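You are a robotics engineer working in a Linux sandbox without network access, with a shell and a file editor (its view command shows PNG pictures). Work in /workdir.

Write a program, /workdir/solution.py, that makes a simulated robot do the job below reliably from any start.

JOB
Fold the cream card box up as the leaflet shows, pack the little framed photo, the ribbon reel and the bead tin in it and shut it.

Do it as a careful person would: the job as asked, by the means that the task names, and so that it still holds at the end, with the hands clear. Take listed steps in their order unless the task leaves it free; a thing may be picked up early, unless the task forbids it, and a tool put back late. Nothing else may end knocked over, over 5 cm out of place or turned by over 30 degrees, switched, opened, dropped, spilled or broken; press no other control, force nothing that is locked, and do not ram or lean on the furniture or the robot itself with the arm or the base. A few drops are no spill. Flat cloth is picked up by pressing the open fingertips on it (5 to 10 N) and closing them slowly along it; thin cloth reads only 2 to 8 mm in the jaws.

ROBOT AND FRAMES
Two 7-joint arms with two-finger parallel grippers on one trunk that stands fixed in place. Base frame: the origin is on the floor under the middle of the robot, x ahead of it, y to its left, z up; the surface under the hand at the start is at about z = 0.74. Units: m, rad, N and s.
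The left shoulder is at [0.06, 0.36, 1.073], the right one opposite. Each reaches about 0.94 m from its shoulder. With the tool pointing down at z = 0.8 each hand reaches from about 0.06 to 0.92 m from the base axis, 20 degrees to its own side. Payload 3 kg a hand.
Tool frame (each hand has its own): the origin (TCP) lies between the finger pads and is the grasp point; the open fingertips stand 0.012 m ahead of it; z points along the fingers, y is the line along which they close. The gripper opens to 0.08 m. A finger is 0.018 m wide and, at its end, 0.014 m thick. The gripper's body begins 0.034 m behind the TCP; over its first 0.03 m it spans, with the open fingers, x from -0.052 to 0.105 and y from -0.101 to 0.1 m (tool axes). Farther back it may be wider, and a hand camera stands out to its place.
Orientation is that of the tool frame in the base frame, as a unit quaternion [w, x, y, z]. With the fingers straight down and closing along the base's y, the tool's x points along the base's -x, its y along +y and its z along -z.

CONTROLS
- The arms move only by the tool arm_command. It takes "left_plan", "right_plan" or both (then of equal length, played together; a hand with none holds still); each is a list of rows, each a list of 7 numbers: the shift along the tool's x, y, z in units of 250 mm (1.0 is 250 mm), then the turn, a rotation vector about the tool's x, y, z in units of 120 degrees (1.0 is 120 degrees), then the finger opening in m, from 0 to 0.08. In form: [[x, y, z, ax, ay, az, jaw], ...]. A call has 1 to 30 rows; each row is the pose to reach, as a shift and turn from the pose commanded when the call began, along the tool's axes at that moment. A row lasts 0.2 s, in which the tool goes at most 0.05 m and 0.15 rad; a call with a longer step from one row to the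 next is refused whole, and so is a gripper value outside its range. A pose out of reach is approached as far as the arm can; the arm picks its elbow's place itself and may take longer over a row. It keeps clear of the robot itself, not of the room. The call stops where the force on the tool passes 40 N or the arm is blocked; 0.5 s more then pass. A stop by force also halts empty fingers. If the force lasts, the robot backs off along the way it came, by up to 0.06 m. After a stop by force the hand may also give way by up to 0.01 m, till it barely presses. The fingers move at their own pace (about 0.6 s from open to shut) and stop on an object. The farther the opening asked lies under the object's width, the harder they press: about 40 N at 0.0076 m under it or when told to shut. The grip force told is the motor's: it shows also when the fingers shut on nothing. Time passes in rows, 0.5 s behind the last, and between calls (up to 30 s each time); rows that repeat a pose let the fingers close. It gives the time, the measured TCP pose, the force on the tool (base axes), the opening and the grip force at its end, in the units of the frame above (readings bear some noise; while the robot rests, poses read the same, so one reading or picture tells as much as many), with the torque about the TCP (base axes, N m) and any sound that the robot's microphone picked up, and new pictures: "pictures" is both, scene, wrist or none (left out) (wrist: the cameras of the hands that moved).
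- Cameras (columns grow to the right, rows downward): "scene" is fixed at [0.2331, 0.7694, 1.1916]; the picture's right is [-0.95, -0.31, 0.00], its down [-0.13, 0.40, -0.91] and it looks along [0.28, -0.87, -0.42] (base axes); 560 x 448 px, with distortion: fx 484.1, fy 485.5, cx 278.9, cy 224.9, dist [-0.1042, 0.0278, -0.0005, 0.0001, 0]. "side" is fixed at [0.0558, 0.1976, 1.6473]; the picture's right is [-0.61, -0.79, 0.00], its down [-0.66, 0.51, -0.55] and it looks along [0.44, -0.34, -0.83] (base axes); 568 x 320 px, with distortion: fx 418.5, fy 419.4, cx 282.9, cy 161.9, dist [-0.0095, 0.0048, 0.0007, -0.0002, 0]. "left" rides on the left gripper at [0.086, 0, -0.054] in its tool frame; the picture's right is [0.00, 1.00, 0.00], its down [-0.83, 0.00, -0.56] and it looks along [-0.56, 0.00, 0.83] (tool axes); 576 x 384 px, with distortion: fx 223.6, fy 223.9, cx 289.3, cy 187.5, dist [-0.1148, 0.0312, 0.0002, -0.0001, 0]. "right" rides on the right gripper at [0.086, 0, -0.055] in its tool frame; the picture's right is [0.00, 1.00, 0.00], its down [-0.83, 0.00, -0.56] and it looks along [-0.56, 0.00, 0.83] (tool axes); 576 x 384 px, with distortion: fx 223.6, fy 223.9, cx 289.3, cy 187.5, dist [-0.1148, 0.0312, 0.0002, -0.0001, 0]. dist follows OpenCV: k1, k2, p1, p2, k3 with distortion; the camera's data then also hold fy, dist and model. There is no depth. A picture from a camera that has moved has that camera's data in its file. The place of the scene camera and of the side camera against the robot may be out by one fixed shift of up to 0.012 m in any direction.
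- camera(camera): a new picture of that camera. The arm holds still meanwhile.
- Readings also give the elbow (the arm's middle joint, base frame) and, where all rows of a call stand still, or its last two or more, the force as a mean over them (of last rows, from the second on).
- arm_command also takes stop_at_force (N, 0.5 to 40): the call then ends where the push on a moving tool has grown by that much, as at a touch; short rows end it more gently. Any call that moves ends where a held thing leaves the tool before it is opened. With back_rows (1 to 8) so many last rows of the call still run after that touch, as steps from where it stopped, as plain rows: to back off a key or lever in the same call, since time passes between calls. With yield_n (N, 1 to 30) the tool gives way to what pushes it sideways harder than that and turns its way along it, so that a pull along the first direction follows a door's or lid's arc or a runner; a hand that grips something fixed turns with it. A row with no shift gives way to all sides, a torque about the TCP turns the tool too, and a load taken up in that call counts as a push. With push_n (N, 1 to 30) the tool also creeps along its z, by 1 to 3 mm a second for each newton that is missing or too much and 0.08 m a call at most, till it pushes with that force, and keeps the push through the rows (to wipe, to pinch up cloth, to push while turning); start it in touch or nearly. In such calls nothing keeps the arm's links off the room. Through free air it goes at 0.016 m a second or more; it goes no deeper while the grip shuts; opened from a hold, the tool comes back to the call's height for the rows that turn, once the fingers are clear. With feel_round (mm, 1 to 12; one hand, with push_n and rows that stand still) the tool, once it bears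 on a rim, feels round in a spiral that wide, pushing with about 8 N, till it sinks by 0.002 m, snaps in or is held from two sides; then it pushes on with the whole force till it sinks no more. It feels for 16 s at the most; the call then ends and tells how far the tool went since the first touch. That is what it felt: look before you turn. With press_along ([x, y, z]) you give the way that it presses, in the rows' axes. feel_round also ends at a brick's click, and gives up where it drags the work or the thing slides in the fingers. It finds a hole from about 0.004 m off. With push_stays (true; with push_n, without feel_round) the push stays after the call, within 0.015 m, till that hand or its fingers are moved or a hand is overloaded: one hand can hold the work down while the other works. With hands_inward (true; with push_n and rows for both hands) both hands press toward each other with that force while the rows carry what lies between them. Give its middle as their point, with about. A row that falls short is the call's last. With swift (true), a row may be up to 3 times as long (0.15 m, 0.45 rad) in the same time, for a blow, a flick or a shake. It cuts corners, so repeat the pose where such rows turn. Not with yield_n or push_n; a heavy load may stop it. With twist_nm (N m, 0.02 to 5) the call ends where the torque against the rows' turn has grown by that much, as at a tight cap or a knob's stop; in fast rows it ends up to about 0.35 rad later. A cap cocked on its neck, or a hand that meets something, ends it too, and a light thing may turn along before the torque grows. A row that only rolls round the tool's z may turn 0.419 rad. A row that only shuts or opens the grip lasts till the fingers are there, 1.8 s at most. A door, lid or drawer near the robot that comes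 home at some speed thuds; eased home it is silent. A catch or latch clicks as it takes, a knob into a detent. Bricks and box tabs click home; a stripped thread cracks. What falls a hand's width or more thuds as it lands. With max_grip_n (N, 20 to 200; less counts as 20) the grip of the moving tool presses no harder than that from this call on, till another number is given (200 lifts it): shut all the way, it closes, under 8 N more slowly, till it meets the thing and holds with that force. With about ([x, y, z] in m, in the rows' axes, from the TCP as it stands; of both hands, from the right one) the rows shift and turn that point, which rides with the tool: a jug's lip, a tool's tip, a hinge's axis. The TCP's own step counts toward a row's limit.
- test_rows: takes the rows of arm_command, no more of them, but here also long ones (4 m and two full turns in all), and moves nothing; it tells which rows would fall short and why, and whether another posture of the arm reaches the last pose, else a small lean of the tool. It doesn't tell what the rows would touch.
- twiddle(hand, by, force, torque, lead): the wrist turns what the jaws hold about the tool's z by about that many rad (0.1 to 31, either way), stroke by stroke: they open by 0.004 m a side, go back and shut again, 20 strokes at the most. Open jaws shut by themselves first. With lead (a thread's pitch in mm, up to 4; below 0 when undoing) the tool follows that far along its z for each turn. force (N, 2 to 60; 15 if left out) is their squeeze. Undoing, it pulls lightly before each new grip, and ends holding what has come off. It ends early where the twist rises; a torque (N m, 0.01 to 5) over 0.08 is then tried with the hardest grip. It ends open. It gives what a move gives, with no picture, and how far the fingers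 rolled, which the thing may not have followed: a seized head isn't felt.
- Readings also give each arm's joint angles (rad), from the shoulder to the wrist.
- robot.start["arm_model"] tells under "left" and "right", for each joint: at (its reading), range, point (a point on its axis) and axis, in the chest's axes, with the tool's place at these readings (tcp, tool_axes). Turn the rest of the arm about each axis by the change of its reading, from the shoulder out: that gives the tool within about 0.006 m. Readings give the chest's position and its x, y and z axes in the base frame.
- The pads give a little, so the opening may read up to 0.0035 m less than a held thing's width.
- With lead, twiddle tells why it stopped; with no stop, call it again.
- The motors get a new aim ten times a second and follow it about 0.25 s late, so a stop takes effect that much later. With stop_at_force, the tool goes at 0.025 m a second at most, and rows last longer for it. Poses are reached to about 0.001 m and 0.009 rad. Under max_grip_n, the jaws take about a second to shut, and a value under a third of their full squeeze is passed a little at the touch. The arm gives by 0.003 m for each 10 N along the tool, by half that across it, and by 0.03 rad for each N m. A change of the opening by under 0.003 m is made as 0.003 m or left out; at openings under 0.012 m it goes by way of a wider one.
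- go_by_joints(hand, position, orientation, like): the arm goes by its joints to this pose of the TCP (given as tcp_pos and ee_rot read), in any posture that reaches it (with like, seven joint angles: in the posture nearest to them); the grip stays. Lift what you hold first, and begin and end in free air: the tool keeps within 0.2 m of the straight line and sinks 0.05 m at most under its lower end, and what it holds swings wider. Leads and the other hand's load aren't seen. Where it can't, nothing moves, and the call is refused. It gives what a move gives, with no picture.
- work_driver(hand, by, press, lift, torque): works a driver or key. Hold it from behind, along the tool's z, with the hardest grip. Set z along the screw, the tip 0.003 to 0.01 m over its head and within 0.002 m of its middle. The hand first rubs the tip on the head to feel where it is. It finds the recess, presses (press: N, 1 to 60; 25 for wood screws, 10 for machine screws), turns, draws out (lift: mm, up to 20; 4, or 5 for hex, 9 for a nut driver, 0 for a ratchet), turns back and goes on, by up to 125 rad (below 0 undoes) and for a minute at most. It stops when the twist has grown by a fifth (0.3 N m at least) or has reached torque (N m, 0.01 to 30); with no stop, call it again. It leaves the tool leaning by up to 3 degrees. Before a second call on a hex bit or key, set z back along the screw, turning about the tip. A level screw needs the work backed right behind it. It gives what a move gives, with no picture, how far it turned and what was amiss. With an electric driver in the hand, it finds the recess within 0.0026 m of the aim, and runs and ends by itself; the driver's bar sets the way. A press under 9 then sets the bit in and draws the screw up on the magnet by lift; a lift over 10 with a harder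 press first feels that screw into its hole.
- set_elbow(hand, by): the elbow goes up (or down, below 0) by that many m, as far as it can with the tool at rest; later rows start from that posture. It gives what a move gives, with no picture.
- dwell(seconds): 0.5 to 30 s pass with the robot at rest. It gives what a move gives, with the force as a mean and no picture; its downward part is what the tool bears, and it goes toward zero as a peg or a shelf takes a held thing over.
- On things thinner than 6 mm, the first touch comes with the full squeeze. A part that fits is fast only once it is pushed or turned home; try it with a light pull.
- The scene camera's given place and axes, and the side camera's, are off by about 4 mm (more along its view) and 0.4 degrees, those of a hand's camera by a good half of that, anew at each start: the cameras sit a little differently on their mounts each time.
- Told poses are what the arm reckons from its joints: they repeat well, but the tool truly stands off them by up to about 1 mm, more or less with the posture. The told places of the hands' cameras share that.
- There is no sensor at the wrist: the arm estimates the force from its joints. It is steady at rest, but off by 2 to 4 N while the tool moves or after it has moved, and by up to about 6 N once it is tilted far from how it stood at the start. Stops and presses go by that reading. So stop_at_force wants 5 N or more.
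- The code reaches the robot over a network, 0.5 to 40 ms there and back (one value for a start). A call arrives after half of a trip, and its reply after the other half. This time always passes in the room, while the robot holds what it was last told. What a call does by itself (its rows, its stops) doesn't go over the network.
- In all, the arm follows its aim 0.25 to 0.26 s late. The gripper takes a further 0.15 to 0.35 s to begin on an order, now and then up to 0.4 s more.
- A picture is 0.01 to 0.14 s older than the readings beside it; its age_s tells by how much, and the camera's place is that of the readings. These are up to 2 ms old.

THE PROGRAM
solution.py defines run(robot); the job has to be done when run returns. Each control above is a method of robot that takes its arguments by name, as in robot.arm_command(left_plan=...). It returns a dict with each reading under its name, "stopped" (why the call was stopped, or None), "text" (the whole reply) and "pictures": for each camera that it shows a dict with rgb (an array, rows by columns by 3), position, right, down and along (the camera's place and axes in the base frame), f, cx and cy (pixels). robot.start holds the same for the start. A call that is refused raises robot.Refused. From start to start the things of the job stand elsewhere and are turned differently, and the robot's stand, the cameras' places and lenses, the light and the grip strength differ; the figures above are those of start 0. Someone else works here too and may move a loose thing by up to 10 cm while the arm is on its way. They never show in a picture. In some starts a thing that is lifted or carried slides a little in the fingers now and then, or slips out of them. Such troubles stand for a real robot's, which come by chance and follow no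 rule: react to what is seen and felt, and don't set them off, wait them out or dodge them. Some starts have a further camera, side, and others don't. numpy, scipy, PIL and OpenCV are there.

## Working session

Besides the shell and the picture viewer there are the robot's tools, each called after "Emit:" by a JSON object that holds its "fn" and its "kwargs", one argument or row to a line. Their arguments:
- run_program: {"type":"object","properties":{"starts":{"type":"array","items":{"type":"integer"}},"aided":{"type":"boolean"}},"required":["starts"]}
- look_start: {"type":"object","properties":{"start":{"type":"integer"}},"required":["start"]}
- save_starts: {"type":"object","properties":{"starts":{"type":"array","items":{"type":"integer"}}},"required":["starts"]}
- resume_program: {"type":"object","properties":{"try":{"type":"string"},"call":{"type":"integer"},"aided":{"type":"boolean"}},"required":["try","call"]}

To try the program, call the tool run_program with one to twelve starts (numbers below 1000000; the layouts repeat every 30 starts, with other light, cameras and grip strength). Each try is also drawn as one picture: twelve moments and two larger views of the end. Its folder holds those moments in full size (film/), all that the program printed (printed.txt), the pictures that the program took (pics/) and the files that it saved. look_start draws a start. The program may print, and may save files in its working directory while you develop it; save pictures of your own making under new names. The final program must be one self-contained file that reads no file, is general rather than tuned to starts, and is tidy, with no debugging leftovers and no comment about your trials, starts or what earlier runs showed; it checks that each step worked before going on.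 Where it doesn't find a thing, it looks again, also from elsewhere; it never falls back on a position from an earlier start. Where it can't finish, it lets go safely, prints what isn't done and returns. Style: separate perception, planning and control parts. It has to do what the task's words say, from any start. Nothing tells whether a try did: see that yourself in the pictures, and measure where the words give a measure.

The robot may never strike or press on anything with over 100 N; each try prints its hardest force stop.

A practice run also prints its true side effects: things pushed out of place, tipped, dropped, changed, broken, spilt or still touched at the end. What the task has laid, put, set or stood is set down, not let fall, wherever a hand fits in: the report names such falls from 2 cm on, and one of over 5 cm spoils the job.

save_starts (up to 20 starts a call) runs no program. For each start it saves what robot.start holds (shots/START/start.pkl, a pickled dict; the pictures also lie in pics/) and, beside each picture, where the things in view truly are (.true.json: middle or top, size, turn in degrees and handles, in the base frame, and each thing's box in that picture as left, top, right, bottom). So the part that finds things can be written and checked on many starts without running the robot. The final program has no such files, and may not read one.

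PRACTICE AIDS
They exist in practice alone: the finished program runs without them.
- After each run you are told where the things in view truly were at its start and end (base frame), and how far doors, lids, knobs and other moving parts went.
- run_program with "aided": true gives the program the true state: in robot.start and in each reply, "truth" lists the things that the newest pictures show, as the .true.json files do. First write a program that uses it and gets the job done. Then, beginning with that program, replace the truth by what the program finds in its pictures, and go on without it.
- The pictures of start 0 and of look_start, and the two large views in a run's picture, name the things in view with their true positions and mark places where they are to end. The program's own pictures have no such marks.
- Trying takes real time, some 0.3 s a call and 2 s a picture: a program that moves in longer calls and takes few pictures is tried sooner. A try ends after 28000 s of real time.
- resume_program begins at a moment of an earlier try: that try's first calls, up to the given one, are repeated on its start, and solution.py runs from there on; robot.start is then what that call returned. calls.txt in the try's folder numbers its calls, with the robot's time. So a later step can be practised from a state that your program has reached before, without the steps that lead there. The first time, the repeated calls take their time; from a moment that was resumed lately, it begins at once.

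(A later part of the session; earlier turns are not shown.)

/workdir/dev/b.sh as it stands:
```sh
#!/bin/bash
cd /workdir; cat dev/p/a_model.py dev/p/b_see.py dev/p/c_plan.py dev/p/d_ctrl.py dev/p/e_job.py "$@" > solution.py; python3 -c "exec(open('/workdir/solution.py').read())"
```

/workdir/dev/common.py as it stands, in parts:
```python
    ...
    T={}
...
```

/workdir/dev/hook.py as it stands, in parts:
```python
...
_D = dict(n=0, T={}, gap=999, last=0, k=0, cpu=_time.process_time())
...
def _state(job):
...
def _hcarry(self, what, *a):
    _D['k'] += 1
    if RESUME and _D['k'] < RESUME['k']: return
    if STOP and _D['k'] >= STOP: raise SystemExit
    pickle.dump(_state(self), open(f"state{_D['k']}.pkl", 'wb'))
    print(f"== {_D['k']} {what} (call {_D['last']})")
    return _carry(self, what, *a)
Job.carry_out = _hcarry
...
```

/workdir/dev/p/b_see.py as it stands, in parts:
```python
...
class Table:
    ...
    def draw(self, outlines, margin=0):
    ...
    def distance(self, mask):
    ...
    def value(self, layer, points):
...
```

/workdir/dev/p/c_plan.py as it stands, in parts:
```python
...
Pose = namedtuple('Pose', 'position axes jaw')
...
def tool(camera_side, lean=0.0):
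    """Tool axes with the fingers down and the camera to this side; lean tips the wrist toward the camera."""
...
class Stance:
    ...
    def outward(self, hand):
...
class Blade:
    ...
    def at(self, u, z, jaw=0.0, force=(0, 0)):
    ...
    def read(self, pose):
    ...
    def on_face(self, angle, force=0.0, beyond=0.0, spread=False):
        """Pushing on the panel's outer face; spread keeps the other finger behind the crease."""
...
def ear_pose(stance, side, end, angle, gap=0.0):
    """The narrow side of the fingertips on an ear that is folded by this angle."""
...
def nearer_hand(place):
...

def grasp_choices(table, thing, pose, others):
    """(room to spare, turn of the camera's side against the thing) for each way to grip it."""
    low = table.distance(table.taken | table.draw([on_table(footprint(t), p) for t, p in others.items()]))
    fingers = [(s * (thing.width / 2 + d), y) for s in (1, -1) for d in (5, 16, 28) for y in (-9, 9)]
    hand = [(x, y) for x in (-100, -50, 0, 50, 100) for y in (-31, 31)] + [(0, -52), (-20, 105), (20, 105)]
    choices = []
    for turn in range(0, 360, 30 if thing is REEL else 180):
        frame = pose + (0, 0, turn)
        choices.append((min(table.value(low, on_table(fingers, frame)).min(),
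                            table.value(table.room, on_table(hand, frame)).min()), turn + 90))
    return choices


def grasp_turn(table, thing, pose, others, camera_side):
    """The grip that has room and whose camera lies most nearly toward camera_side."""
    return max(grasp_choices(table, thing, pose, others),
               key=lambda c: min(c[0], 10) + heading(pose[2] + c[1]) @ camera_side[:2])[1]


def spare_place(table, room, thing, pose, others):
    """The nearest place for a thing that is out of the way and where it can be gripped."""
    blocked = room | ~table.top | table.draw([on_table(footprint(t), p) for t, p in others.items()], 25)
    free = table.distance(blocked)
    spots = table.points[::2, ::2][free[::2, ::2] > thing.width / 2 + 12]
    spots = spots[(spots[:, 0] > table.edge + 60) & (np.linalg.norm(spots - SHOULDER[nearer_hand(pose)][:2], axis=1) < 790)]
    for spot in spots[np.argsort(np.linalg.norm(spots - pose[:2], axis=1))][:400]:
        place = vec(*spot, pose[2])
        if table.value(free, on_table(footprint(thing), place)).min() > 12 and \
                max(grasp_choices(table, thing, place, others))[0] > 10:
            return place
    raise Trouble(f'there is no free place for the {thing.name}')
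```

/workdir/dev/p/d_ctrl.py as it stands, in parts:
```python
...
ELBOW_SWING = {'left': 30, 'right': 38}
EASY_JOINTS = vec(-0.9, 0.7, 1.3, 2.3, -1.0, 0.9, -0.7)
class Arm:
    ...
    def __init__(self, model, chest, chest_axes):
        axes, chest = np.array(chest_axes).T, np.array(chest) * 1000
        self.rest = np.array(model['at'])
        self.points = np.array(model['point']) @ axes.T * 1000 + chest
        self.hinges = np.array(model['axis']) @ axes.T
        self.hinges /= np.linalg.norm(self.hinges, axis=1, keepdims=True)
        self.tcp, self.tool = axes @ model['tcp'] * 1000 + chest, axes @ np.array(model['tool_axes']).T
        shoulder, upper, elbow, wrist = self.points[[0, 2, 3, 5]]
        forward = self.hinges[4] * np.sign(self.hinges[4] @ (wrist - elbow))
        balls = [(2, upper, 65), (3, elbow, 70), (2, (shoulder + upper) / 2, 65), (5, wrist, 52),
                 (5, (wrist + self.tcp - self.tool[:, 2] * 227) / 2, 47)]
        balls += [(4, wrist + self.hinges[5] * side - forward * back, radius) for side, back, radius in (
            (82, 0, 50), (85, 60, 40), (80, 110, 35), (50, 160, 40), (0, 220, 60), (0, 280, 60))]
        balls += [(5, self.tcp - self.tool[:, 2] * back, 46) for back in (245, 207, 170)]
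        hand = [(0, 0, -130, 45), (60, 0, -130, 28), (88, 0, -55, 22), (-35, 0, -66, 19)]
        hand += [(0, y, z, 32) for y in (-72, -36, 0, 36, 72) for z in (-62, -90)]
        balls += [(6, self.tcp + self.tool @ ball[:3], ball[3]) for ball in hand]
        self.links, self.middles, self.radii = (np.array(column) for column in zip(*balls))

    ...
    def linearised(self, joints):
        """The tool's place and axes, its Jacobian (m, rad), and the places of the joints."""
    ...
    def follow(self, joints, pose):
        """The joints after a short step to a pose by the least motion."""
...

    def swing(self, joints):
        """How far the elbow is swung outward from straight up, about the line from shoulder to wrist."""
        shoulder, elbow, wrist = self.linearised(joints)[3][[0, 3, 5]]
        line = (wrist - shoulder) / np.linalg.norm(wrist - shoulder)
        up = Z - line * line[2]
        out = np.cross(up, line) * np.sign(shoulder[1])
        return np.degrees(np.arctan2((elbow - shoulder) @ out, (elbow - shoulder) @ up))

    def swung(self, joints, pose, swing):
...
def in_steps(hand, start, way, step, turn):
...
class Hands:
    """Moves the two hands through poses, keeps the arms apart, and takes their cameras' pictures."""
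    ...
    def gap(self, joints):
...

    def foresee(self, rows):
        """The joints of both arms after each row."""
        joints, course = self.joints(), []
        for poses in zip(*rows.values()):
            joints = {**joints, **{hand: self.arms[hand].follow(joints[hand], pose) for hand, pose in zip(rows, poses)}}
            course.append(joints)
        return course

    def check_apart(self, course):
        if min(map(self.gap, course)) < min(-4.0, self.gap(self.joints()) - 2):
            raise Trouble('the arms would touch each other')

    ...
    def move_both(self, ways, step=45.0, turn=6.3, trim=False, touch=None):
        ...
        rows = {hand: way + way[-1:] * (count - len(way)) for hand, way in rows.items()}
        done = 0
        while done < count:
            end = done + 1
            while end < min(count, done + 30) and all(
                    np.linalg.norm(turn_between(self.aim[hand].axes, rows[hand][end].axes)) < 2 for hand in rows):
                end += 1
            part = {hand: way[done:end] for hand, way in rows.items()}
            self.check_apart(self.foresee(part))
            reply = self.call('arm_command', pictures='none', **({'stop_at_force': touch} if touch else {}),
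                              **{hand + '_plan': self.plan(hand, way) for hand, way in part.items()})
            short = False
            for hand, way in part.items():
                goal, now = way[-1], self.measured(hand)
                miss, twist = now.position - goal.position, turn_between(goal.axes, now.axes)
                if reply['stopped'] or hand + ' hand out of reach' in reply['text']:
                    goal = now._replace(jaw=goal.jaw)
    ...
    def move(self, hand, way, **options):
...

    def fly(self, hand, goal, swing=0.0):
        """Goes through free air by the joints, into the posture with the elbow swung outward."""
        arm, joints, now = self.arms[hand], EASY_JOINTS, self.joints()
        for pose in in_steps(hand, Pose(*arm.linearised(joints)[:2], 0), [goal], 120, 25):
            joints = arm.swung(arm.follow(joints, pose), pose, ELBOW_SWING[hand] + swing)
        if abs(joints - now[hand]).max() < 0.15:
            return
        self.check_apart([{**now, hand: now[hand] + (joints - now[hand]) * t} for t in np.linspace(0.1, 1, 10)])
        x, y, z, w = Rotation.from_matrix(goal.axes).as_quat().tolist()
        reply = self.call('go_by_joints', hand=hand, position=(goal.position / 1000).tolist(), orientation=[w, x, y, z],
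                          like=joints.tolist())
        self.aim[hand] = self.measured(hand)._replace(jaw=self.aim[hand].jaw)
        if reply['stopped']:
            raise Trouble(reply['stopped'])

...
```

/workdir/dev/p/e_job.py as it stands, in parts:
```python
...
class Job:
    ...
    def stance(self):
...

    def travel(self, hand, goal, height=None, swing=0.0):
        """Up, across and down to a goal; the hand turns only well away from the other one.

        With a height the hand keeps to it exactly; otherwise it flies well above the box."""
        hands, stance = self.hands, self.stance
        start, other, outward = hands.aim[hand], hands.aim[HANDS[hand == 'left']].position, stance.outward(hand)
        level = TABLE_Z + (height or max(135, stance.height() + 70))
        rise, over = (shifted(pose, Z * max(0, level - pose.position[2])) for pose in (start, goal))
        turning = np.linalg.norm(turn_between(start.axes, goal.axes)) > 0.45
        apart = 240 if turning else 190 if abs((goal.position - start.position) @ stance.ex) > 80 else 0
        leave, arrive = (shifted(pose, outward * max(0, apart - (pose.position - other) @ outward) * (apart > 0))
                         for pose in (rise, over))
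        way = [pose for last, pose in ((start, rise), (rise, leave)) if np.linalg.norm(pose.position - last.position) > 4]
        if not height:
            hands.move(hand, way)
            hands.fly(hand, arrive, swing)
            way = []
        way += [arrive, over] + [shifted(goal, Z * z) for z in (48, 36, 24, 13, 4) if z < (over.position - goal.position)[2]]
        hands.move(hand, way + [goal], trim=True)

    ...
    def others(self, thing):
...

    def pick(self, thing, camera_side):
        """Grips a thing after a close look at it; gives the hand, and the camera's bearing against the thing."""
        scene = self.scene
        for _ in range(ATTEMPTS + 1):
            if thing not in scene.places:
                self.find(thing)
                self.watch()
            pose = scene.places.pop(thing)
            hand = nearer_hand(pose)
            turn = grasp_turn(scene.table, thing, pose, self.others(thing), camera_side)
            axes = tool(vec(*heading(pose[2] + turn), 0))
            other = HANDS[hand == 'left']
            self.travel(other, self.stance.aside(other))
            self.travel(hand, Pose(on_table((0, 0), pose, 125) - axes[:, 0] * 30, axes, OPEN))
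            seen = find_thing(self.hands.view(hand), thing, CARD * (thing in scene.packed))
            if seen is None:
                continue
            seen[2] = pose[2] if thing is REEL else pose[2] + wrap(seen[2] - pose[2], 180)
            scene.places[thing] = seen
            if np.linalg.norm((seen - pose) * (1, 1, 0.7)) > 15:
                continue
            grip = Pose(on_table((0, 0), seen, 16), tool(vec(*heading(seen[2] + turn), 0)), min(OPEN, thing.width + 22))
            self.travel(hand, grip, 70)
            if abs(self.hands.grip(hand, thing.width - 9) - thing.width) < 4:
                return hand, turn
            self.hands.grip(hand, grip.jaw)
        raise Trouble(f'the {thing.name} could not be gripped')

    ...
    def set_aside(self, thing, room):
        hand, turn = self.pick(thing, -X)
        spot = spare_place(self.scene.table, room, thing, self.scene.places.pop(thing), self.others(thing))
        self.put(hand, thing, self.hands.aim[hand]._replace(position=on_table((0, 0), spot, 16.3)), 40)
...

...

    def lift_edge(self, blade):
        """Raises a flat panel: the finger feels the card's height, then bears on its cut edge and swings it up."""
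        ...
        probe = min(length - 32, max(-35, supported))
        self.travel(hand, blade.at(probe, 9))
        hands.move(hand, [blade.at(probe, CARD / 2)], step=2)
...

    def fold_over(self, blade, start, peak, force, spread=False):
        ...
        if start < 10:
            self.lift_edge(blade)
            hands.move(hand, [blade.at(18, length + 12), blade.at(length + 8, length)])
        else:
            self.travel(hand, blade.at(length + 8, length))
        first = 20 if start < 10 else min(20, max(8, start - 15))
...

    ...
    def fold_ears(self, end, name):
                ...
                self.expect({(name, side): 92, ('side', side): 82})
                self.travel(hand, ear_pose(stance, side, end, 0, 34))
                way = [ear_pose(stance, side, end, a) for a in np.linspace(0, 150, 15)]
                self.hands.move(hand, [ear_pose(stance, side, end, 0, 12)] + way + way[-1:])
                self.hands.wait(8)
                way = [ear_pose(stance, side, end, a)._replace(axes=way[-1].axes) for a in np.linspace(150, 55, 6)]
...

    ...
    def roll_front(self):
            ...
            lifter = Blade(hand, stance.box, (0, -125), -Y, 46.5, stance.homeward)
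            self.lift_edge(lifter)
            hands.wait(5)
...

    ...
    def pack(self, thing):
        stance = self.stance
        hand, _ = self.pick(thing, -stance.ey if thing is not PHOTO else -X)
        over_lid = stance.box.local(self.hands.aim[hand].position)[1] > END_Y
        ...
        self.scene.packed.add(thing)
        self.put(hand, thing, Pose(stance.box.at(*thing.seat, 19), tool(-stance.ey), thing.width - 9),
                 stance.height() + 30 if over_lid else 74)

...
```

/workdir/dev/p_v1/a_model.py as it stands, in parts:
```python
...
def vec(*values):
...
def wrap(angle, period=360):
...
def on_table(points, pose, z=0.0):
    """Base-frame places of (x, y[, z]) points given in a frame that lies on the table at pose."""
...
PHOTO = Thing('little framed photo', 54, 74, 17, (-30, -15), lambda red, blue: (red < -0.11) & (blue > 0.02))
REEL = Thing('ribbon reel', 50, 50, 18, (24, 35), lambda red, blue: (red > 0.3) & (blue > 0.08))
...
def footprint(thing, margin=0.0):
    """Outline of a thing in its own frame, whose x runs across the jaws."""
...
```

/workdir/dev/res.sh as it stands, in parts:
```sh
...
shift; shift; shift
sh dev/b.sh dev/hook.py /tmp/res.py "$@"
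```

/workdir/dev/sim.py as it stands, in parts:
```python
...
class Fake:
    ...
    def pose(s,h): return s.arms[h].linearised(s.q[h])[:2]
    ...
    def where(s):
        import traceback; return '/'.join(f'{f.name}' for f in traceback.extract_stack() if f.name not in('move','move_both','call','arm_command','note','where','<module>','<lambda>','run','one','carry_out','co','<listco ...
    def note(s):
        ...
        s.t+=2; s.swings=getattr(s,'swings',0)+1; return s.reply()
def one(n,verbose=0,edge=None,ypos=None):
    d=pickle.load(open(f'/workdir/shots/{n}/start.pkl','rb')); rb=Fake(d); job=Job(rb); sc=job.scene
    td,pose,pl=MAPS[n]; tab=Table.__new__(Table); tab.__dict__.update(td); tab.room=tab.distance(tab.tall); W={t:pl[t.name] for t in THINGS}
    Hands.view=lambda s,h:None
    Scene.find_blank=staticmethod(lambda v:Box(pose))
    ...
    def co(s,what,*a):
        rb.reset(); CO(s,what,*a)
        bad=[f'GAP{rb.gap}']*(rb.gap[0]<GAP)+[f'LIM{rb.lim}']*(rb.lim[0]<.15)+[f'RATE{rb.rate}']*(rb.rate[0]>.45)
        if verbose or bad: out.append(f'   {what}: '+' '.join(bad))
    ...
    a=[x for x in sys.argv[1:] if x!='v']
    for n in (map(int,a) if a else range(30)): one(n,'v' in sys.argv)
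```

```bash
cd /workdir; python3 - <<'EOF'
p='dev/p/e_job.py'; s=open(p).read()
s=s.replace("def pick(self, thing, camera_side):","def pick(self, thing):")
s=s.replace("""        \"\"\"Grips a thing after a close look at it; gives the hand, and the camera's bearing against the thing.\"\"\"""","""        \"\"\"Grips a thing after a close look at it, and gives the hand that holds it.\"\"\"""")
s=s.replace("self.others(thing), camera_side)","self.others(thing))").replace("return hand, turn","return hand")
s=s.replace("hand, turn = self.pick(thing, -X)","hand = self.pick(thing)").replace("hand, _ = self.pick(thing, -stance.ey if thing is not PHOTO else -X)","hand = self.pick(thing)")
s=s.replace("Pose(stance.box.at(*thing.seat, 19), tool(-stance.ey), thing.width - 9)","Pose(stance.box.at(*thing.seat, 19), tool(stance.outward(hand)), thing.width - 9)")
open(p,'w').write(s)
p='dev/p/c_plan.py'; s=open(p).read()
a=s.index("def grasp_choices"); b=s.index("def spare_place")
s=s[:a]+'''def grasp_choices(table, thing, pose, others):
    """(room to spare, ease for the wrist, bearing of the camera against the thing) for each way to grip it."""
    low = table.distance(table.taken | table.draw([on_table(footprint(t), p) for t, p in others.items()]))
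    fingers = [(s * (thing.width / 2 + d), y) for s in (1, -1) for d in (5, 16, 28) for y in (-9, 9)]
    hand = [(x, y) for x in (-100, -50, 0, 50, 100) for y in (-31, 31)] + [(0, -52), (-20, 105), (20, 105)]
    easiest = 115 if nearer_hand(pose) == 'left' else -115
    choices = []
    for turn in range(0, 360, 30 if thing is REEL else 180):
        frame = pose + (0, 0, turn)
        room = min(table.value(low, on_table(fingers, frame)).min(), table.value(table.room, on_table(hand, frame)).min())
        ease = 1 - abs(wrap(frame[2] + 90 - easiest)) / 125
        if ease > 0:
            choices.append((room, ease, turn + 90))
    return choices


def grasp_turn(table, thing, pose, others):
    return max(grasp_choices(table, thing, pose, others), key=lambda c: min(c[0], 10) + c[1])[2]


'''+s[b:]
open(p,'w').write(s)
EOF
(python3 dev/sim.py $(seq 0 14) > /tmp/a.txt 2>&1 & python3 dev/sim.py $(seq 15 29) > /tmp/b.txt 2>&1; wait); cat /tmp/a.txt /tmp/b.txt | grep -v "^The box" | cut -c1-190 | awk '/^[0-9]/{print; next} {c++; if (c<90) print}' | head -150
```

```text
0 [522. -85.   4.] -> [462. -80.   0.] edge 332.0 t 701 swings 77
   fold the back ears: LIM(0.1, 'left', 7, 'fold_ears/travel')
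   fold the front ears: LIM(0.08, 'right', 4, 'fold_ears/travel/fly/go_by_joints')
   fold the wings of the lid: LIM(0.05, 'left', 4, 'fold_wings/fold_over/lift_edge/travel/fly/go_by_joints') RATE(1.13, 'left', 'fold_wings/fold_over/lift_edge/travel')
   fold the flap of the lid: RATE(1.17, 'left', 'fold_flap/fold_over/lift_edge/travel')
   pack the ribbon reel: RATE(0.69, 'left', 'pack/put/travel')
1 [676.  89. 173.] -> [640.  60. 180.] edge 480.0 t 701 swings 77
   fold the back ears: LIM(-0.78, 'right', 4, 'fold_ears/travel') RATE(1.14, 'right', 'fold_ears/travel')
2 [609.  -3. 153.] -> [592.   0. 180.] edge 432.0 t 701 swings 77
3 [627. 125. 175.] -> [592. 100. 180.] edge 432.0 t 701 swings 77
4 [609.  97. 167.] -> [592. 140. 180.] edge 432.0 t 701 swings 77
   fold the back ears: RATE(0.99, 'right', 'fold_ears')
5 [ 512.  -13. -177.] -> [ 484.   40. -180.] edge 324.0 t 701 swings 77
   fold the wings of the lid: LIM(0.05, 'right', 4, 'fold_wings/fold_over/lift_edge/travel') RATE(0.78, 'right', 'fold_wings/fold_over/lift_edge/travel')
   fold the flap of the lid: RATE(0.63, 'right', 'inspect/watch/travel')
6 [535. -15. 177.] -> [492.   0. 180.] edge 332.0 t 677 swings 73
   fold the wings of the lid: LIM(0.05, 'right', 4, 'fold_wings/fold_over/lift_edge/travel') RATE(0.76, 'right', 'fold_wings/fold_over/lift_edge/travel')
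   fold the flap of the lid: RATE(0.6, 'right', 'inspect/watch/travel')
7 [ 496.   51. -169.] -> [ 320.   20. -180.] edge 160.0 t 682 swings 73
   fold the back ears: LIM(-0.34, 'right', 7, 'fold_ears/travel') RATE(1.1, 'left', 'inspect/watch/travel')
   fold the front ears: LIM(-1.25, 'left', 3, 'fold_ears/travel/fly/go_by_joints') RATE(0.51, 'right', 'inspect/watch/travel')
   true the sides: LIM(0.1, 'right', 4, 'inspect/watch/travel/fly/go_by_joints') RATE(0.53, 'left', 'true_sides/travel')
   roll and lock the front wall: LIM(-0.09, 'left', 4, 'roll_front') RATE(1.03, 'left', 'roll_front')
   fold the back wall: LIM(0.02, 'right', 4, 'inspect/watch/travel') RATE(0.68, 'right', 'inspect/watch/travel')
   fold the wings of the lid: GAP(-28, 'fold_wings/fold_over/lift_edge/travel/fly/go_by_joints', 11, 11) LIM(-2.47, 'right', 1, 'fold_wings/fold_over/lift_edge') RATE(5.05, 'right', 'fold_wi
   fold the flap of the lid: LIM(-0.23, 'right', 4, 'inspect/watch/travel') RATE(0.6, 'right', 'fold_flap/fold_over')
   set the tray down: LIM(-0.01, 'left', 4, 'inspect/watch/travel')
   pack the little framed photo: LIM(-0.0, 'right', 4, 'inspect/watch/travel')
   pack the ribbon reel: LIM(-0.0, 'right', 4, 'inspect/watch/travel') RATE(0.77, 'left', 'pack/pick/travel')
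   pack the bead tin: LIM(-0.01, 'left', 4, 'inspect/watch/travel')
   shut the lid: LIM(-0.1, 'right', 4, 'shut/travel')
8 [543. 101. 168.] -> [444. 100. 180.] edge 324.0 t 680 swings 73
   fold the back ears: LIM(0.06, 'right', 7, 'fold_ears/travel')
   fold the front ears: LIM(-0.5, 'left', 6, 'fold_ears/travel') RATE(0.78, 'left', 'fold_ears/travel')
   fold the wings of the lid: LIM(-0.01, 'right', 4, 'fold_wings/fold_over/lift_edge/travel/fly/go_by_joints') RATE(0.92, 'right', 'fold_wings/fold_over/lift_edge/travel')
   fold the flap of the lid: LIM(-1.06, 'right', 2, 'inspect/watch/travel') RATE(2.9, 'right', 'inspect/watch/travel')
9 [620.  25. 179.] -> [498. 120. 180.] edge 348.0 t 703 swings 77
   fold the front ears: LIM(0.11, 'left', 4, 'fold_ears/travel') RATE(0.53, 'left', 'fold_ears/travel')
   fold the wings of the lid: RATE(0.5, 'right', 'fold_wings/fold_over/lift_edge/travel')
10 [ 600.   47. -166.] -> [ 492.  140. -180.] edge 332.0 t 725 swings 81
   fold the front ears: LIM(0.07, 'left', 4, 'fold_ears/travel')
   fold the wings of the lid: RATE(0.5, 'right', 'fold_wings/fold_over/lift_edge/travel')
11 [ 474.   35. -170.] -> [ 266.  140. -180.] edge 106.0 t 755 swings 85
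   fold the far side: LIM(-0.13, 'right', 4, 'make_room/inspect/watch/travel/fly/go_by_joints') RATE(1.52, 'left', 'make_room/slide_box/drop_handle')
   fold the back ears: LIM(-2.39, 'left', 3, 'inspect/watch/travel/fly/go_by_joints') RATE(2.39, 'left', 'inspect/watch/travel')
   fold the front ears: GAP(-67, 'fold_ears/travel/fly/go_by_joints', 8, 14) LIM(-12.6, 'left', 2, 'fold_ears/travel/fly/go_by_joints') RATE(1.32, 'left', 'fold_ears/travel')
   true the sides: LIM(-0.26, 'left', 4, 'true_sides/travel') RATE(1.5, 'left', 'true_sides')
   roll and lock the front wall: LIM(-0.87, 'left', 3, 'roll_front') RATE(0.86, 'left', 'roll_front')
   fold the back wall: LIM(-0.13, 'left', 4, 'crease_back/hold_down/travel/fly/go_by_joints') RATE(0.64, 'left', 'crease_back/travel')
   fold the wings of the lid: LIM(-0.35, 'right', 4, 'fold_wings/fold_over/lift_edge/travel/fly/go_by_joints') RATE(0.8, 'left', 'inspect/watch/travel')
   fold the flap of the lid: GAP(-42, 'fold_flap/fold_over', 11, 5) LIM(-2.42, 'right', 3, 'inspect/watch/travel') RATE(0.97, 'right', 'fold_flap/fold_over')
   set the tray down: LIM(-0.38, 'left', 1, 'set_tray_down/take_handle/travel/fly/go_by_joints') RATE(0.49, 'right', 'set_tray_down')
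   pack the little framed photo: LIM(-0.09, 'left', 4, 'inspect/watch/travel')
   pack the ribbon reel: LIM(-0.34, 'left', 3, 'pack/put') RATE(1.05, 'left', 'pack/pick/travel')
   pack the bead tin: LIM(-0.38, 'left', 1, 'inspect/watch/travel')
   shut the lid: LIM(-0.29, 'left', 4, 'shut/travel') RATE(0.47, 'left', 'shut/travel')
12 [ 610.   67. -158.] -> [ 588.   60. -180.] edge 428.0 t 701 swings 77
13 [673.  26.   8.] -> [588. -60.   0.] edge 468.0 t 701 swings 77
14 [722.  93. 143.] -> [640. 100. 180.] edge 480.0 t 702 swings 77
   fold the back ears: LIM(-1.42, 'right', 4, 'fold_ears/travel') RATE(2.2, 'right', 'fold_ears/travel')
15 [602. -87.   2.] -> [588. -60.   0.] edge 428.0 t 701 swings 77
16 [ 616.   28. -160.] -> [ 260.  140. -180.] edge 100.0 t 760 swings 85
   fold the far side: LIM(-0.16, 'right', 4, 'make_room/inspect/watch/travel/fly/go_by_joints') RATE(0.88, 'left', 'make_room/slide_box/drop_handle')
   fold the back ears: LIM(-2.82, 'left', 6, 'inspect/watch/travel') RATE(6.56, 'left', 'inspect/watch/travel')
   fold the front ears: LIM(-24.77, 'left', 7, 'fold_ears/travel') RATE(1.28, 'left', 'fold_ears/travel')
   true the sides: LIM(-0.27, 'left', 4, 'true_sides/travel') RATE(1.54, 'left', 'true_sides')
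   roll and lock the front wall: LIM(-1.07, 'left', 7, 'inspect/watch/travel') RATE(0.74, 'left', 'roll_front/lift_edge/travel')
   fold the back wall: LIM(-0.15, 'left', 4, 'crease_back/travel/fly/go_by_joints') RATE(0.52, 'right', 'inspect/watch/travel')
   fold the wings of the lid: LIM(-0.37, 'right', 4, 'fold_wings/fold_over/lift_edge/travel') RATE(0.9, 'left', 'inspect/watch/travel')
   fold the flap of the lid: GAP(-44, 'fold_flap/fold_over', 11, 5) LIM(-2.47, 'right', 3, 'inspect/watch/travel') RATE(1.12, 'right', 'fold_flap/fold_over')
   set the tray down: LIM(-0.41, 'left', 1, 'inspect/watch/travel')
   pack the little framed photo: LIM(-0.1, 'left', 4, 'inspect/watch/travel') RATE(0.91, 'left', 'pack/put')
   pack the ribbon reel: LIM(-0.1, 'left', 4, 'inspect/watch/travel') RATE(0.67, 'left', 'pack/put')
   pack the bead tin: LIM(-0.41, 'left', 1, 'inspect/watch/travel')
   shut the lid: LIM(-0.31, 'left', 4, 'shut/travel') RATE(0.93, 'right', 'shut')
17 [ 509.   38. -170.] -> [ 432.   60. -180.] edge 272.0 t 701 swings 77
   fold the back ears: LIM(0.02, 'right', 7, 'fold_ears/travel')
   fold the front ears: LIM(-0.23, 'left', 6, 'fold_ears/travel') RATE(0.6, 'left', 'fold_ears/travel')
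   fold the wings of the lid: LIM(-0.09, 'right', 4, 'fold_wings/fold_over/lift_edge/travel/fly/go_by_joints') RATE(1.03, 'right', 'fold_wings/fold_over/lift_edge/travel')
   fold the flap of the lid: RATE(1.33, 'right', 'inspect/watch/travel')
18 [ 517.   70. -158.] -> [ 472.   60. -180.] edge 332.0 t 701 swings 77
   fold the back ears: LIM(0.13, 'right', 7, 'fold_ears/travel')
   fold the front ears: LIM(0.13, 'left', 4, 'fold_ears/travel/fly/go_by_joints') RATE(0.49, 'left', 'fold_ears/travel')
   fold the wings of the lid: LIM(0.03, 'right', 4, 'fold_wings/fold_over/lift_edge/travel/fly/go_by_joints') RATE(0.81, 'right', 'fold_wings/fold_over/lift_edge/travel')
   fold the flap of the lid: RATE(0.6, 'right', 'inspect/watch/travel')
19 [ 620. -137.  -26.] -> [ 588. -120.    0.] edge 428.0 t 702 swings 77
20 [517.  86. 176.] -> [461. 120. 180.] edge 336.0 t 700 swings 77
   fold the back ears: LIM(0.1, 'right', 7, 'fold_ears/travel')
   fold the front ears: LIM(-0.35, 'left', 6, 'fold_ears/travel/fly/go_by_joints') RATE(0.6, 'left', 'fold_ears/travel')
   fold the wings of the lid: LIM(0.05, 'right', 4, 'fold_wings/fold_over/lift_edge/travel') RATE(0.74, 'right', 'fold_wings/fold_over/lift_edge/travel')
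   fold the flap of the lid: RATE(0.63, 'right', 'inspect/watch/travel')
21 [ 633.  129. -169.] -> [ 563.  120. -180.] edge 428.0 t 678 swings 73
22 [ 618.  -20. -141.] -> [ 569.   20. -180.] edge 424.0 t 702 swings 77
   fold the near side: GAP(-18, 'fold_side/fold_over/lift_edge/travel', 17, 5)
23 [ 581.   71. -179.] -> [ 581.   71. -179.] edge 214.0 t 698 swings 77
24 [641.  36. 154.] -> [588.  60. 180.] edge 428.0 t 701 swings 77
25 [ 712.   19. -167.] -> [ 640.   60. -180.] edge 480.0 t 700 swings 77
   fold the back ears: LIM(-0.74, 'right', 4, 'inspect/watch/travel') RATE(0.6, 'right', 'fold_ears/travel')
26 [ 716.   87. -172.] -> [ 636.  100. -180.] edge 476.0 t 680 swings 73
   fold the back ears: LIM(-1.85, 'right', 4, 'fold_ears/travel') RATE(3.46, 'right', 'fold_ears/travel')
27 [ 471. -179.  -18.] -> [500. -60.   0.] edge 340.0 t 726 swings 81
   fold the near side: LIM(-0.01, 'right', 4, 'inspect/watch/travel') RATE(0.73, 'right', 'inspect/watch/travel')
   fold the wings of the lid: LIM(0.09, 'left', 4, 'fold_wings/fold_over/lift_edge/travel') RATE(0.76, 'left', 'fold_wings/fold_over/lift_edge/travel')
   fold the flap of the lid: RATE(0.56, 'left', 'fold_flap/fold_over/lift_edge/travel')
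28 [ 567.    0. -173.] -> [ 260.    0. -180.] edge 100.0 t 816 swings 73
   fold the far side: LIM(0.0, 'right', 7, 'fold_side/hold_down')
   fold the back ears: LIM(-0.58, 'right', 7, 'fold_ears/travel') RATE(1.59, 'right', 'fold_ears')
   fold the front ears: LIM(-0.89, 'left', 6, 'fold_ears/travel/fly/go_by_joints') RATE(1.43, 'right', 'inspect/watch/travel')
   true the sides: LIM(-0.17, 'right', 4, 'inspect/watch/travel') RATE(1.43, 'right', 'inspect/watch/travel')
   roll and lock the front wall: LIM(-0.16, 'left', 4, 'roll_front') RATE(0.89, 'left', 'roll_front')
   fold the back wall: LIM(-0.2, 'right', 4, 'inspect/watch/travel') RATE(0.76, 'right', 'crease_back/hold_down/travel')
   fold the wings of the lid: GAP(-105, 'fold_wings/fold_over/lift_edge/travel/fly/go_by_joints', 12, 1) LIM(-74.49, 'right', 5, 'fold_wings/fold_over/lift_edge') RATE(21.74, 'right', 'fold_
   fold the flap of the lid: LIM(-1.93, 'right', 1, 'fold_flap/fold_over') RATE(1.6, 'right', 'fold_flap/fold_over')
   set the tray down: LIM(-0.17, 'left', 4, 'set_tray_down/take_handle/travel/fly/go_by_joints') RATE(0.55, 'right', 'set_tray_down')
   pack the little framed photo: LIM(-0.17, 'right', 4, 'pack/pick/travel')
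   pack the ribbon reel: LIM(-0.17, 'right', 4, 'pack/pick/travel')
   pack the bead tin: LIM(-0.17, 'left', 4, 'pack/pick/travel') RATE(0.48, 'right', 'inspect/watch/travel')
   shut the lid: LIM(-0.29, 'right', 6, 'inspect/watch/travel') RATE(0.54, 'left', 'inspect/watch/travel')
29 [ 565.  -57. -178.] -> [ 536.   60. -180.] edge 376.0 t 726 swings 81
```

```bash
cd /workdir; python3 - <<'EOF'
p='dev/p/d_ctrl.py'; s=open(p).read()
s=s.replace("self.rest = np.array(model['at'])","self.rest, self.limits = np.array(model['at']), np.array(model['range'])")
s=s.replace('''    def swing(self, joints):''','''    def ease(self, joints):
        """1 or more in an easy posture, 0 at a joint's end or where the arm loses a way to move."""
        spare = min((joints - self.limits[:, 0]).min(), (self.limits[:, 1] - joints).min())
        return min(spare / 0.25, np.linalg.svd(self.linearised(joints)[2], compute_uv=False)[-1] / 0.1)

    def swing(self, joints):''')
a=s.index("    def foresee"); b=s.index("    def check_apart")
s=s[:a]+'''    def foresee(self, rows, joints):
        """The joints of both arms after each row."""
        course = []
        for poses in zip(*rows.values()):
            joints = {**joints, **{hand: self.arms[hand].follow(joints[hand], pose) for hand, pose in zip(rows, poses)}}
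            course.append(joints)
        return course

'''+s[b:]
s=s.replace("self.foresee(part))","self.foresee(part, self.joints()))")
a=s.index("    def fly("); b=s.index("        if abs(joints - now[hand])")
s=s[:a]+'''    def posture(self, hand, pose, way):
        """The joints for a pose from which the way that follows is easy and clear of the other arm."""
        arm, usual = self.arms[hand], EASY_JOINTS
        for row in in_steps(hand, Pose(*arm.linearised(usual)[:2], 0), [pose], 120, 25):
            usual = arm.swung(arm.follow(usual, row), row, ELBOW_SWING[hand])
        rows, options = {hand: in_steps(hand, pose, [pose, *way], 45, 12)}, []
        for change in (0, 10, -10, 20, -20, 30, -30):
            joints = arm.swung(usual, pose, ELBOW_SWING[hand] + change)
            course = self.foresee(rows, {**self.joints(), hand: joints})
            score = min(min(1, arm.ease(j[hand]), (self.gap(j) + 2) / 12) for j in course)
            options.append((score - abs(change) / 300, joints))
            if score == 1:
                break
        return max(options, key=lambda option: option[0])[1]

    def fly(self, hand, goal, way=()):
        """Goes through free air by the joints, into a good posture for the way that follows."""
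        joints, now = self.posture(hand, goal, way), self.joints()
'''+s[b:]
open(p,'w').write(s)
p='dev/p/e_job.py'; s=open(p).read()
s=s.replace("def travel(self, hand, goal, height=None, swing=0.0):","def travel(self, hand, goal, height=None, then=()):")
s=s.replace("otherwise it flies well above the box.","otherwise it flies well above the box, into a\n        posture that also suits the poses to be taken then.")
s=s.replace("hands.fly(hand, arrive, swing)","hands.fly(hand, arrive, [over, goal, *then])")
s=s.replace("def lift_edge(self, blade):","def lift_edge(self, blade, then):")
s=s.replace("self.travel(hand, blade.at(probe, 9))","self.travel(hand, blade.at(probe, 9), then=[blade.at(length + 8, 2), *then])")
s=s.replace("self.lift_edge(blade)\n","self.lift_edge(blade, [blade.on_face(peak)])\n")
s=s.replace("self.travel(hand, blade.at(length + 8, length))","self.travel(hand, blade.at(length + 8, length), then=[blade.at(length + 8, 8), blade.on_face(peak)])")
s=s.replace("self.lift_edge(lifter)","self.lift_edge(lifter, [blade.at(104, 4), blade.at(-20, 10)])")
s=s.replace('''                self.travel(hand, ear_pose(stance, side, end, 0, 34))
                way = [ear_pose(stance, side, end, a) for a in np.linspace(0, 150, 15)]
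''','''                way = [ear_pose(stance, side, end, a) for a in np.linspace(0, 150, 15)]
                self.travel(hand, ear_pose(stance, side, end, 0, 34), then=way)
''')
open(p,'w').write(s)
s=open('dev/sim.py').read()
s=s.replace("def one(n,verbose=0,edge=None,ypos=None):","def one(n,verbose=0,fix=None):")
s=s.replace("    Hands.view=lambda","    if fix is not None:\n        pose=vec(*fix); tab.edge=pose[0]-150; Job.make_room=lambda s:0; Job.pack=lambda s,t:s.scene.packed.add(t)\n    Hands.view=lambda")
s=s.replace("    for n in (map(int,a)","    if a and ',' in a[0]:\n        for x in a: one(5,'v' in sys.argv,eval(x))\n        sys.exit()\n    for n in (map(int,a)")
s=s.replace("rb.lim[0]<.15","rb.lim[0]<.1").replace("rb.rate[0]>.45","rb.rate[0]>.6")
s=s.replace("'carry_out','co'","'carry_out','co','travel','go_by_joints'")
open('dev/sim.py','w').write(s)
EOF
(python3 dev/sim.py 400,0,180 400,60,180 400,120,180 432,0,180 432,60,180 432,120,180  > /tmp/a.txt 2>&1 & python3 dev/sim.py 460,60,180 490,60,180 600,0,180 600,120,180 620,60,180 432,-60,0  600,-60,0 > /tmp/b.txt 2>&1; wait); cat /tmp/a.txt /tmp/b.txt | grep -v "^The box" | cut -c1-170
```

```text
Giving up: could not pack the little framed photo. Not done: pack the little framed photo, pack the ribbon reel, pack the bead tin, shut the lid.
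5 [400.   0. 180.] -> [400.   0. 180.] edge 250.0 t 528 swings 52
   fold the front ears: LIM(0.07, 'left', 7, 'fold_ears')
   fold the wings of the lid: LIM(-0.16, 'right', 4, 'fold_wings/fold_over/lift_edge/fly') RATE(0.61, 'right', 'fold_wings/fold_over/lift_edge')
   fold the flap of the lid: LIM(0.08, 'right', 4, 'inspect/watch')
Giving up: could not pack the little framed photo. Not done: pack the little framed photo, pack the ribbon reel, pack the bead tin, shut the lid.
5 [400.  60. 180.] -> [400.  60. 180.] edge 250.0 t 528 swings 52
   fold the near side: LIM(0.07, 'left', 4, 'inspect/watch')
   fold the back ears: LIM(0.04, 'right', 7, 'fold_ears')
   fold the front ears: LIM(-0.02, 'left', 4, 'fold_ears')
   fold the wings of the lid: LIM(-0.13, 'right', 4, 'fold_wings/fold_over/lift_edge/fly')
   fold the flap of the lid: LIM(-0.08, 'right', 4, 'inspect/watch') RATE(2.69, 'right', 'inspect/watch')
Giving up: could not pack the little framed photo. Not done: pack the little framed photo, pack the ribbon reel, pack the bead tin, shut the lid.
5 [400. 120. 180.] -> [400. 120. 180.] edge 250.0 t 528 swings 52
   fold the near side: LIM(-0.06, 'left', 4, 'inspect/watch/fly')
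   fold the back ears: LIM(-0.0, 'right', 7, 'fold_ears') RATE(0.78, 'right', 'fold_ears')
   fold the front ears: LIM(-0.17, 'left', 4, 'fold_ears/fly')
   fold the wings of the lid: LIM(-0.06, 'right', 4, 'fold_wings/fold_over/lift_edge')
   fold the flap of the lid: RATE(0.72, 'right', 'inspect/watch')
Giving up: could not pack the little framed photo. Not done: pack the little framed photo, pack the ribbon reel, pack the bead tin, shut the lid.
5 [432.   0. 180.] -> [432.   0. 180.] edge 282.0 t 528 swings 52
   fold the wings of the lid: LIM(-0.06, 'right', 4, 'fold_wings/fold_over/lift_edge/fly')
   fold the flap of the lid: RATE(0.7, 'right', 'inspect/watch')
Giving up: could not pack the little framed photo. Not done: pack the little framed photo, pack the ribbon reel, pack the bead tin, shut the lid.
5 [432.  60. 180.] -> [432.  60. 180.] edge 282.0 t 528 swings 52
   fold the front ears: LIM(0.05, 'left', 4, 'fold_ears')
   fold the wings of the lid: LIM(-0.04, 'right', 4, 'fold_wings/fold_over/lift_edge')
Giving up: could not pack the little framed photo. Not done: pack the little framed photo, pack the ribbon reel, pack the bead tin, shut the lid.
5 [432. 120. 180.] -> [432. 120. 180.] edge 282.0 t 528 swings 52
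   fold the near side: LIM(0.02, 'left', 4, 'inspect/watch')
   fold the back ears: LIM(0.09, 'right', 7, 'fold_ears')
   fold the front ears: LIM(-0.07, 'left', 4, 'fold_ears/fly')
   fold the wings of the lid: LIM(0.03, 'right', 4, 'fold_wings/fold_over/lift_edge')
   fold the flap of the lid: RATE(0.86, 'right', 'inspect/watch')
Giving up: could not pack the little framed photo. Not done: pack the little framed photo, pack the ribbon reel, pack the bead tin, shut the lid.
5 [460.  60. 180.] -> [460.  60. 180.] edge 310.0 t 528 swings 52
   fold the wings of the lid: LIM(0.05, 'right', 4, 'fold_wings/fold_over/lift_edge/fly')
   fold the flap of the lid: RATE(0.98, 'right', 'inspect/watch')
Giving up: could not pack the little framed photo. Not done: pack the little framed photo, pack the ribbon reel, pack the bead tin, shut the lid.
5 [490.  60. 180.] -> [490.  60. 180.] edge 340.0 t 528 swings 52
Giving up: could not pack the little framed photo. Not done: pack the little framed photo, pack the ribbon reel, pack the bead tin, shut the lid.
5 [600.   0. 180.] -> [600.   0. 180.] edge 450.0 t 528 swings 52
Giving up: could not pack the little framed photo. Not done: pack the little framed photo, pack the ribbon reel, pack the bead tin, shut the lid.
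5 [600. 120. 180.] -> [600. 120. 180.] edge 450.0 t 528 swings 52
Giving up: could not pack the little framed photo. Not done: pack the little framed photo, pack the ribbon reel, pack the bead tin, shut the lid.
5 [620.  60. 180.] -> [620.  60. 180.] edge 470.0 t 528 swings 52
Giving up: could not pack the little framed photo. Not done: pack the little framed photo, pack the ribbon reel, pack the bead tin, shut the lid.
5 [432. -60.   0.] -> [432. -60.   0.] edge 282.0 t 528 swings 52
   fold the back ears: LIM(0.09, 'left', 7, 'fold_ears')
   fold the front ears: LIM(0.05, 'right', 4, 'fold_ears')
   fold the wings of the lid: LIM(-0.05, 'left', 4, 'fold_wings/fold_over/lift_edge/fly') RATE(0.62, 'left', 'fold_wings/fold_over/lift_edge')
Giving up: could not pack the little framed photo. Not done: pack the little framed photo, pack the ribbon reel, pack the bead tin, shut the lid.
5 [600. -60.   0.] -> [600. -60.   0.] edge 450.0 t 528 swings 52
```

```bash
cd /workdir; python3 - <<'EOF'
s=open('dev/hook.py').read()
s=s.replace("""    if STOP and _D['k'] >= STOP: raise SystemExit
    pickle.dump(_state(self), open(f"state{_D['k']}.pkl", 'wb'))
""","""    pickle.dump(_state(self), open(f"state{_D['k']}.pkl", 'wb'))
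    if STOP and _D['k'] >= STOP: raise SystemExit
""")
open('dev/hook.py','w').write(s)
EOF
echo "STOP=1" > /tmp/stop1.py; sh dev/b.sh dev/hook.py /tmp/stop1.py
```

```text
(no output)
```

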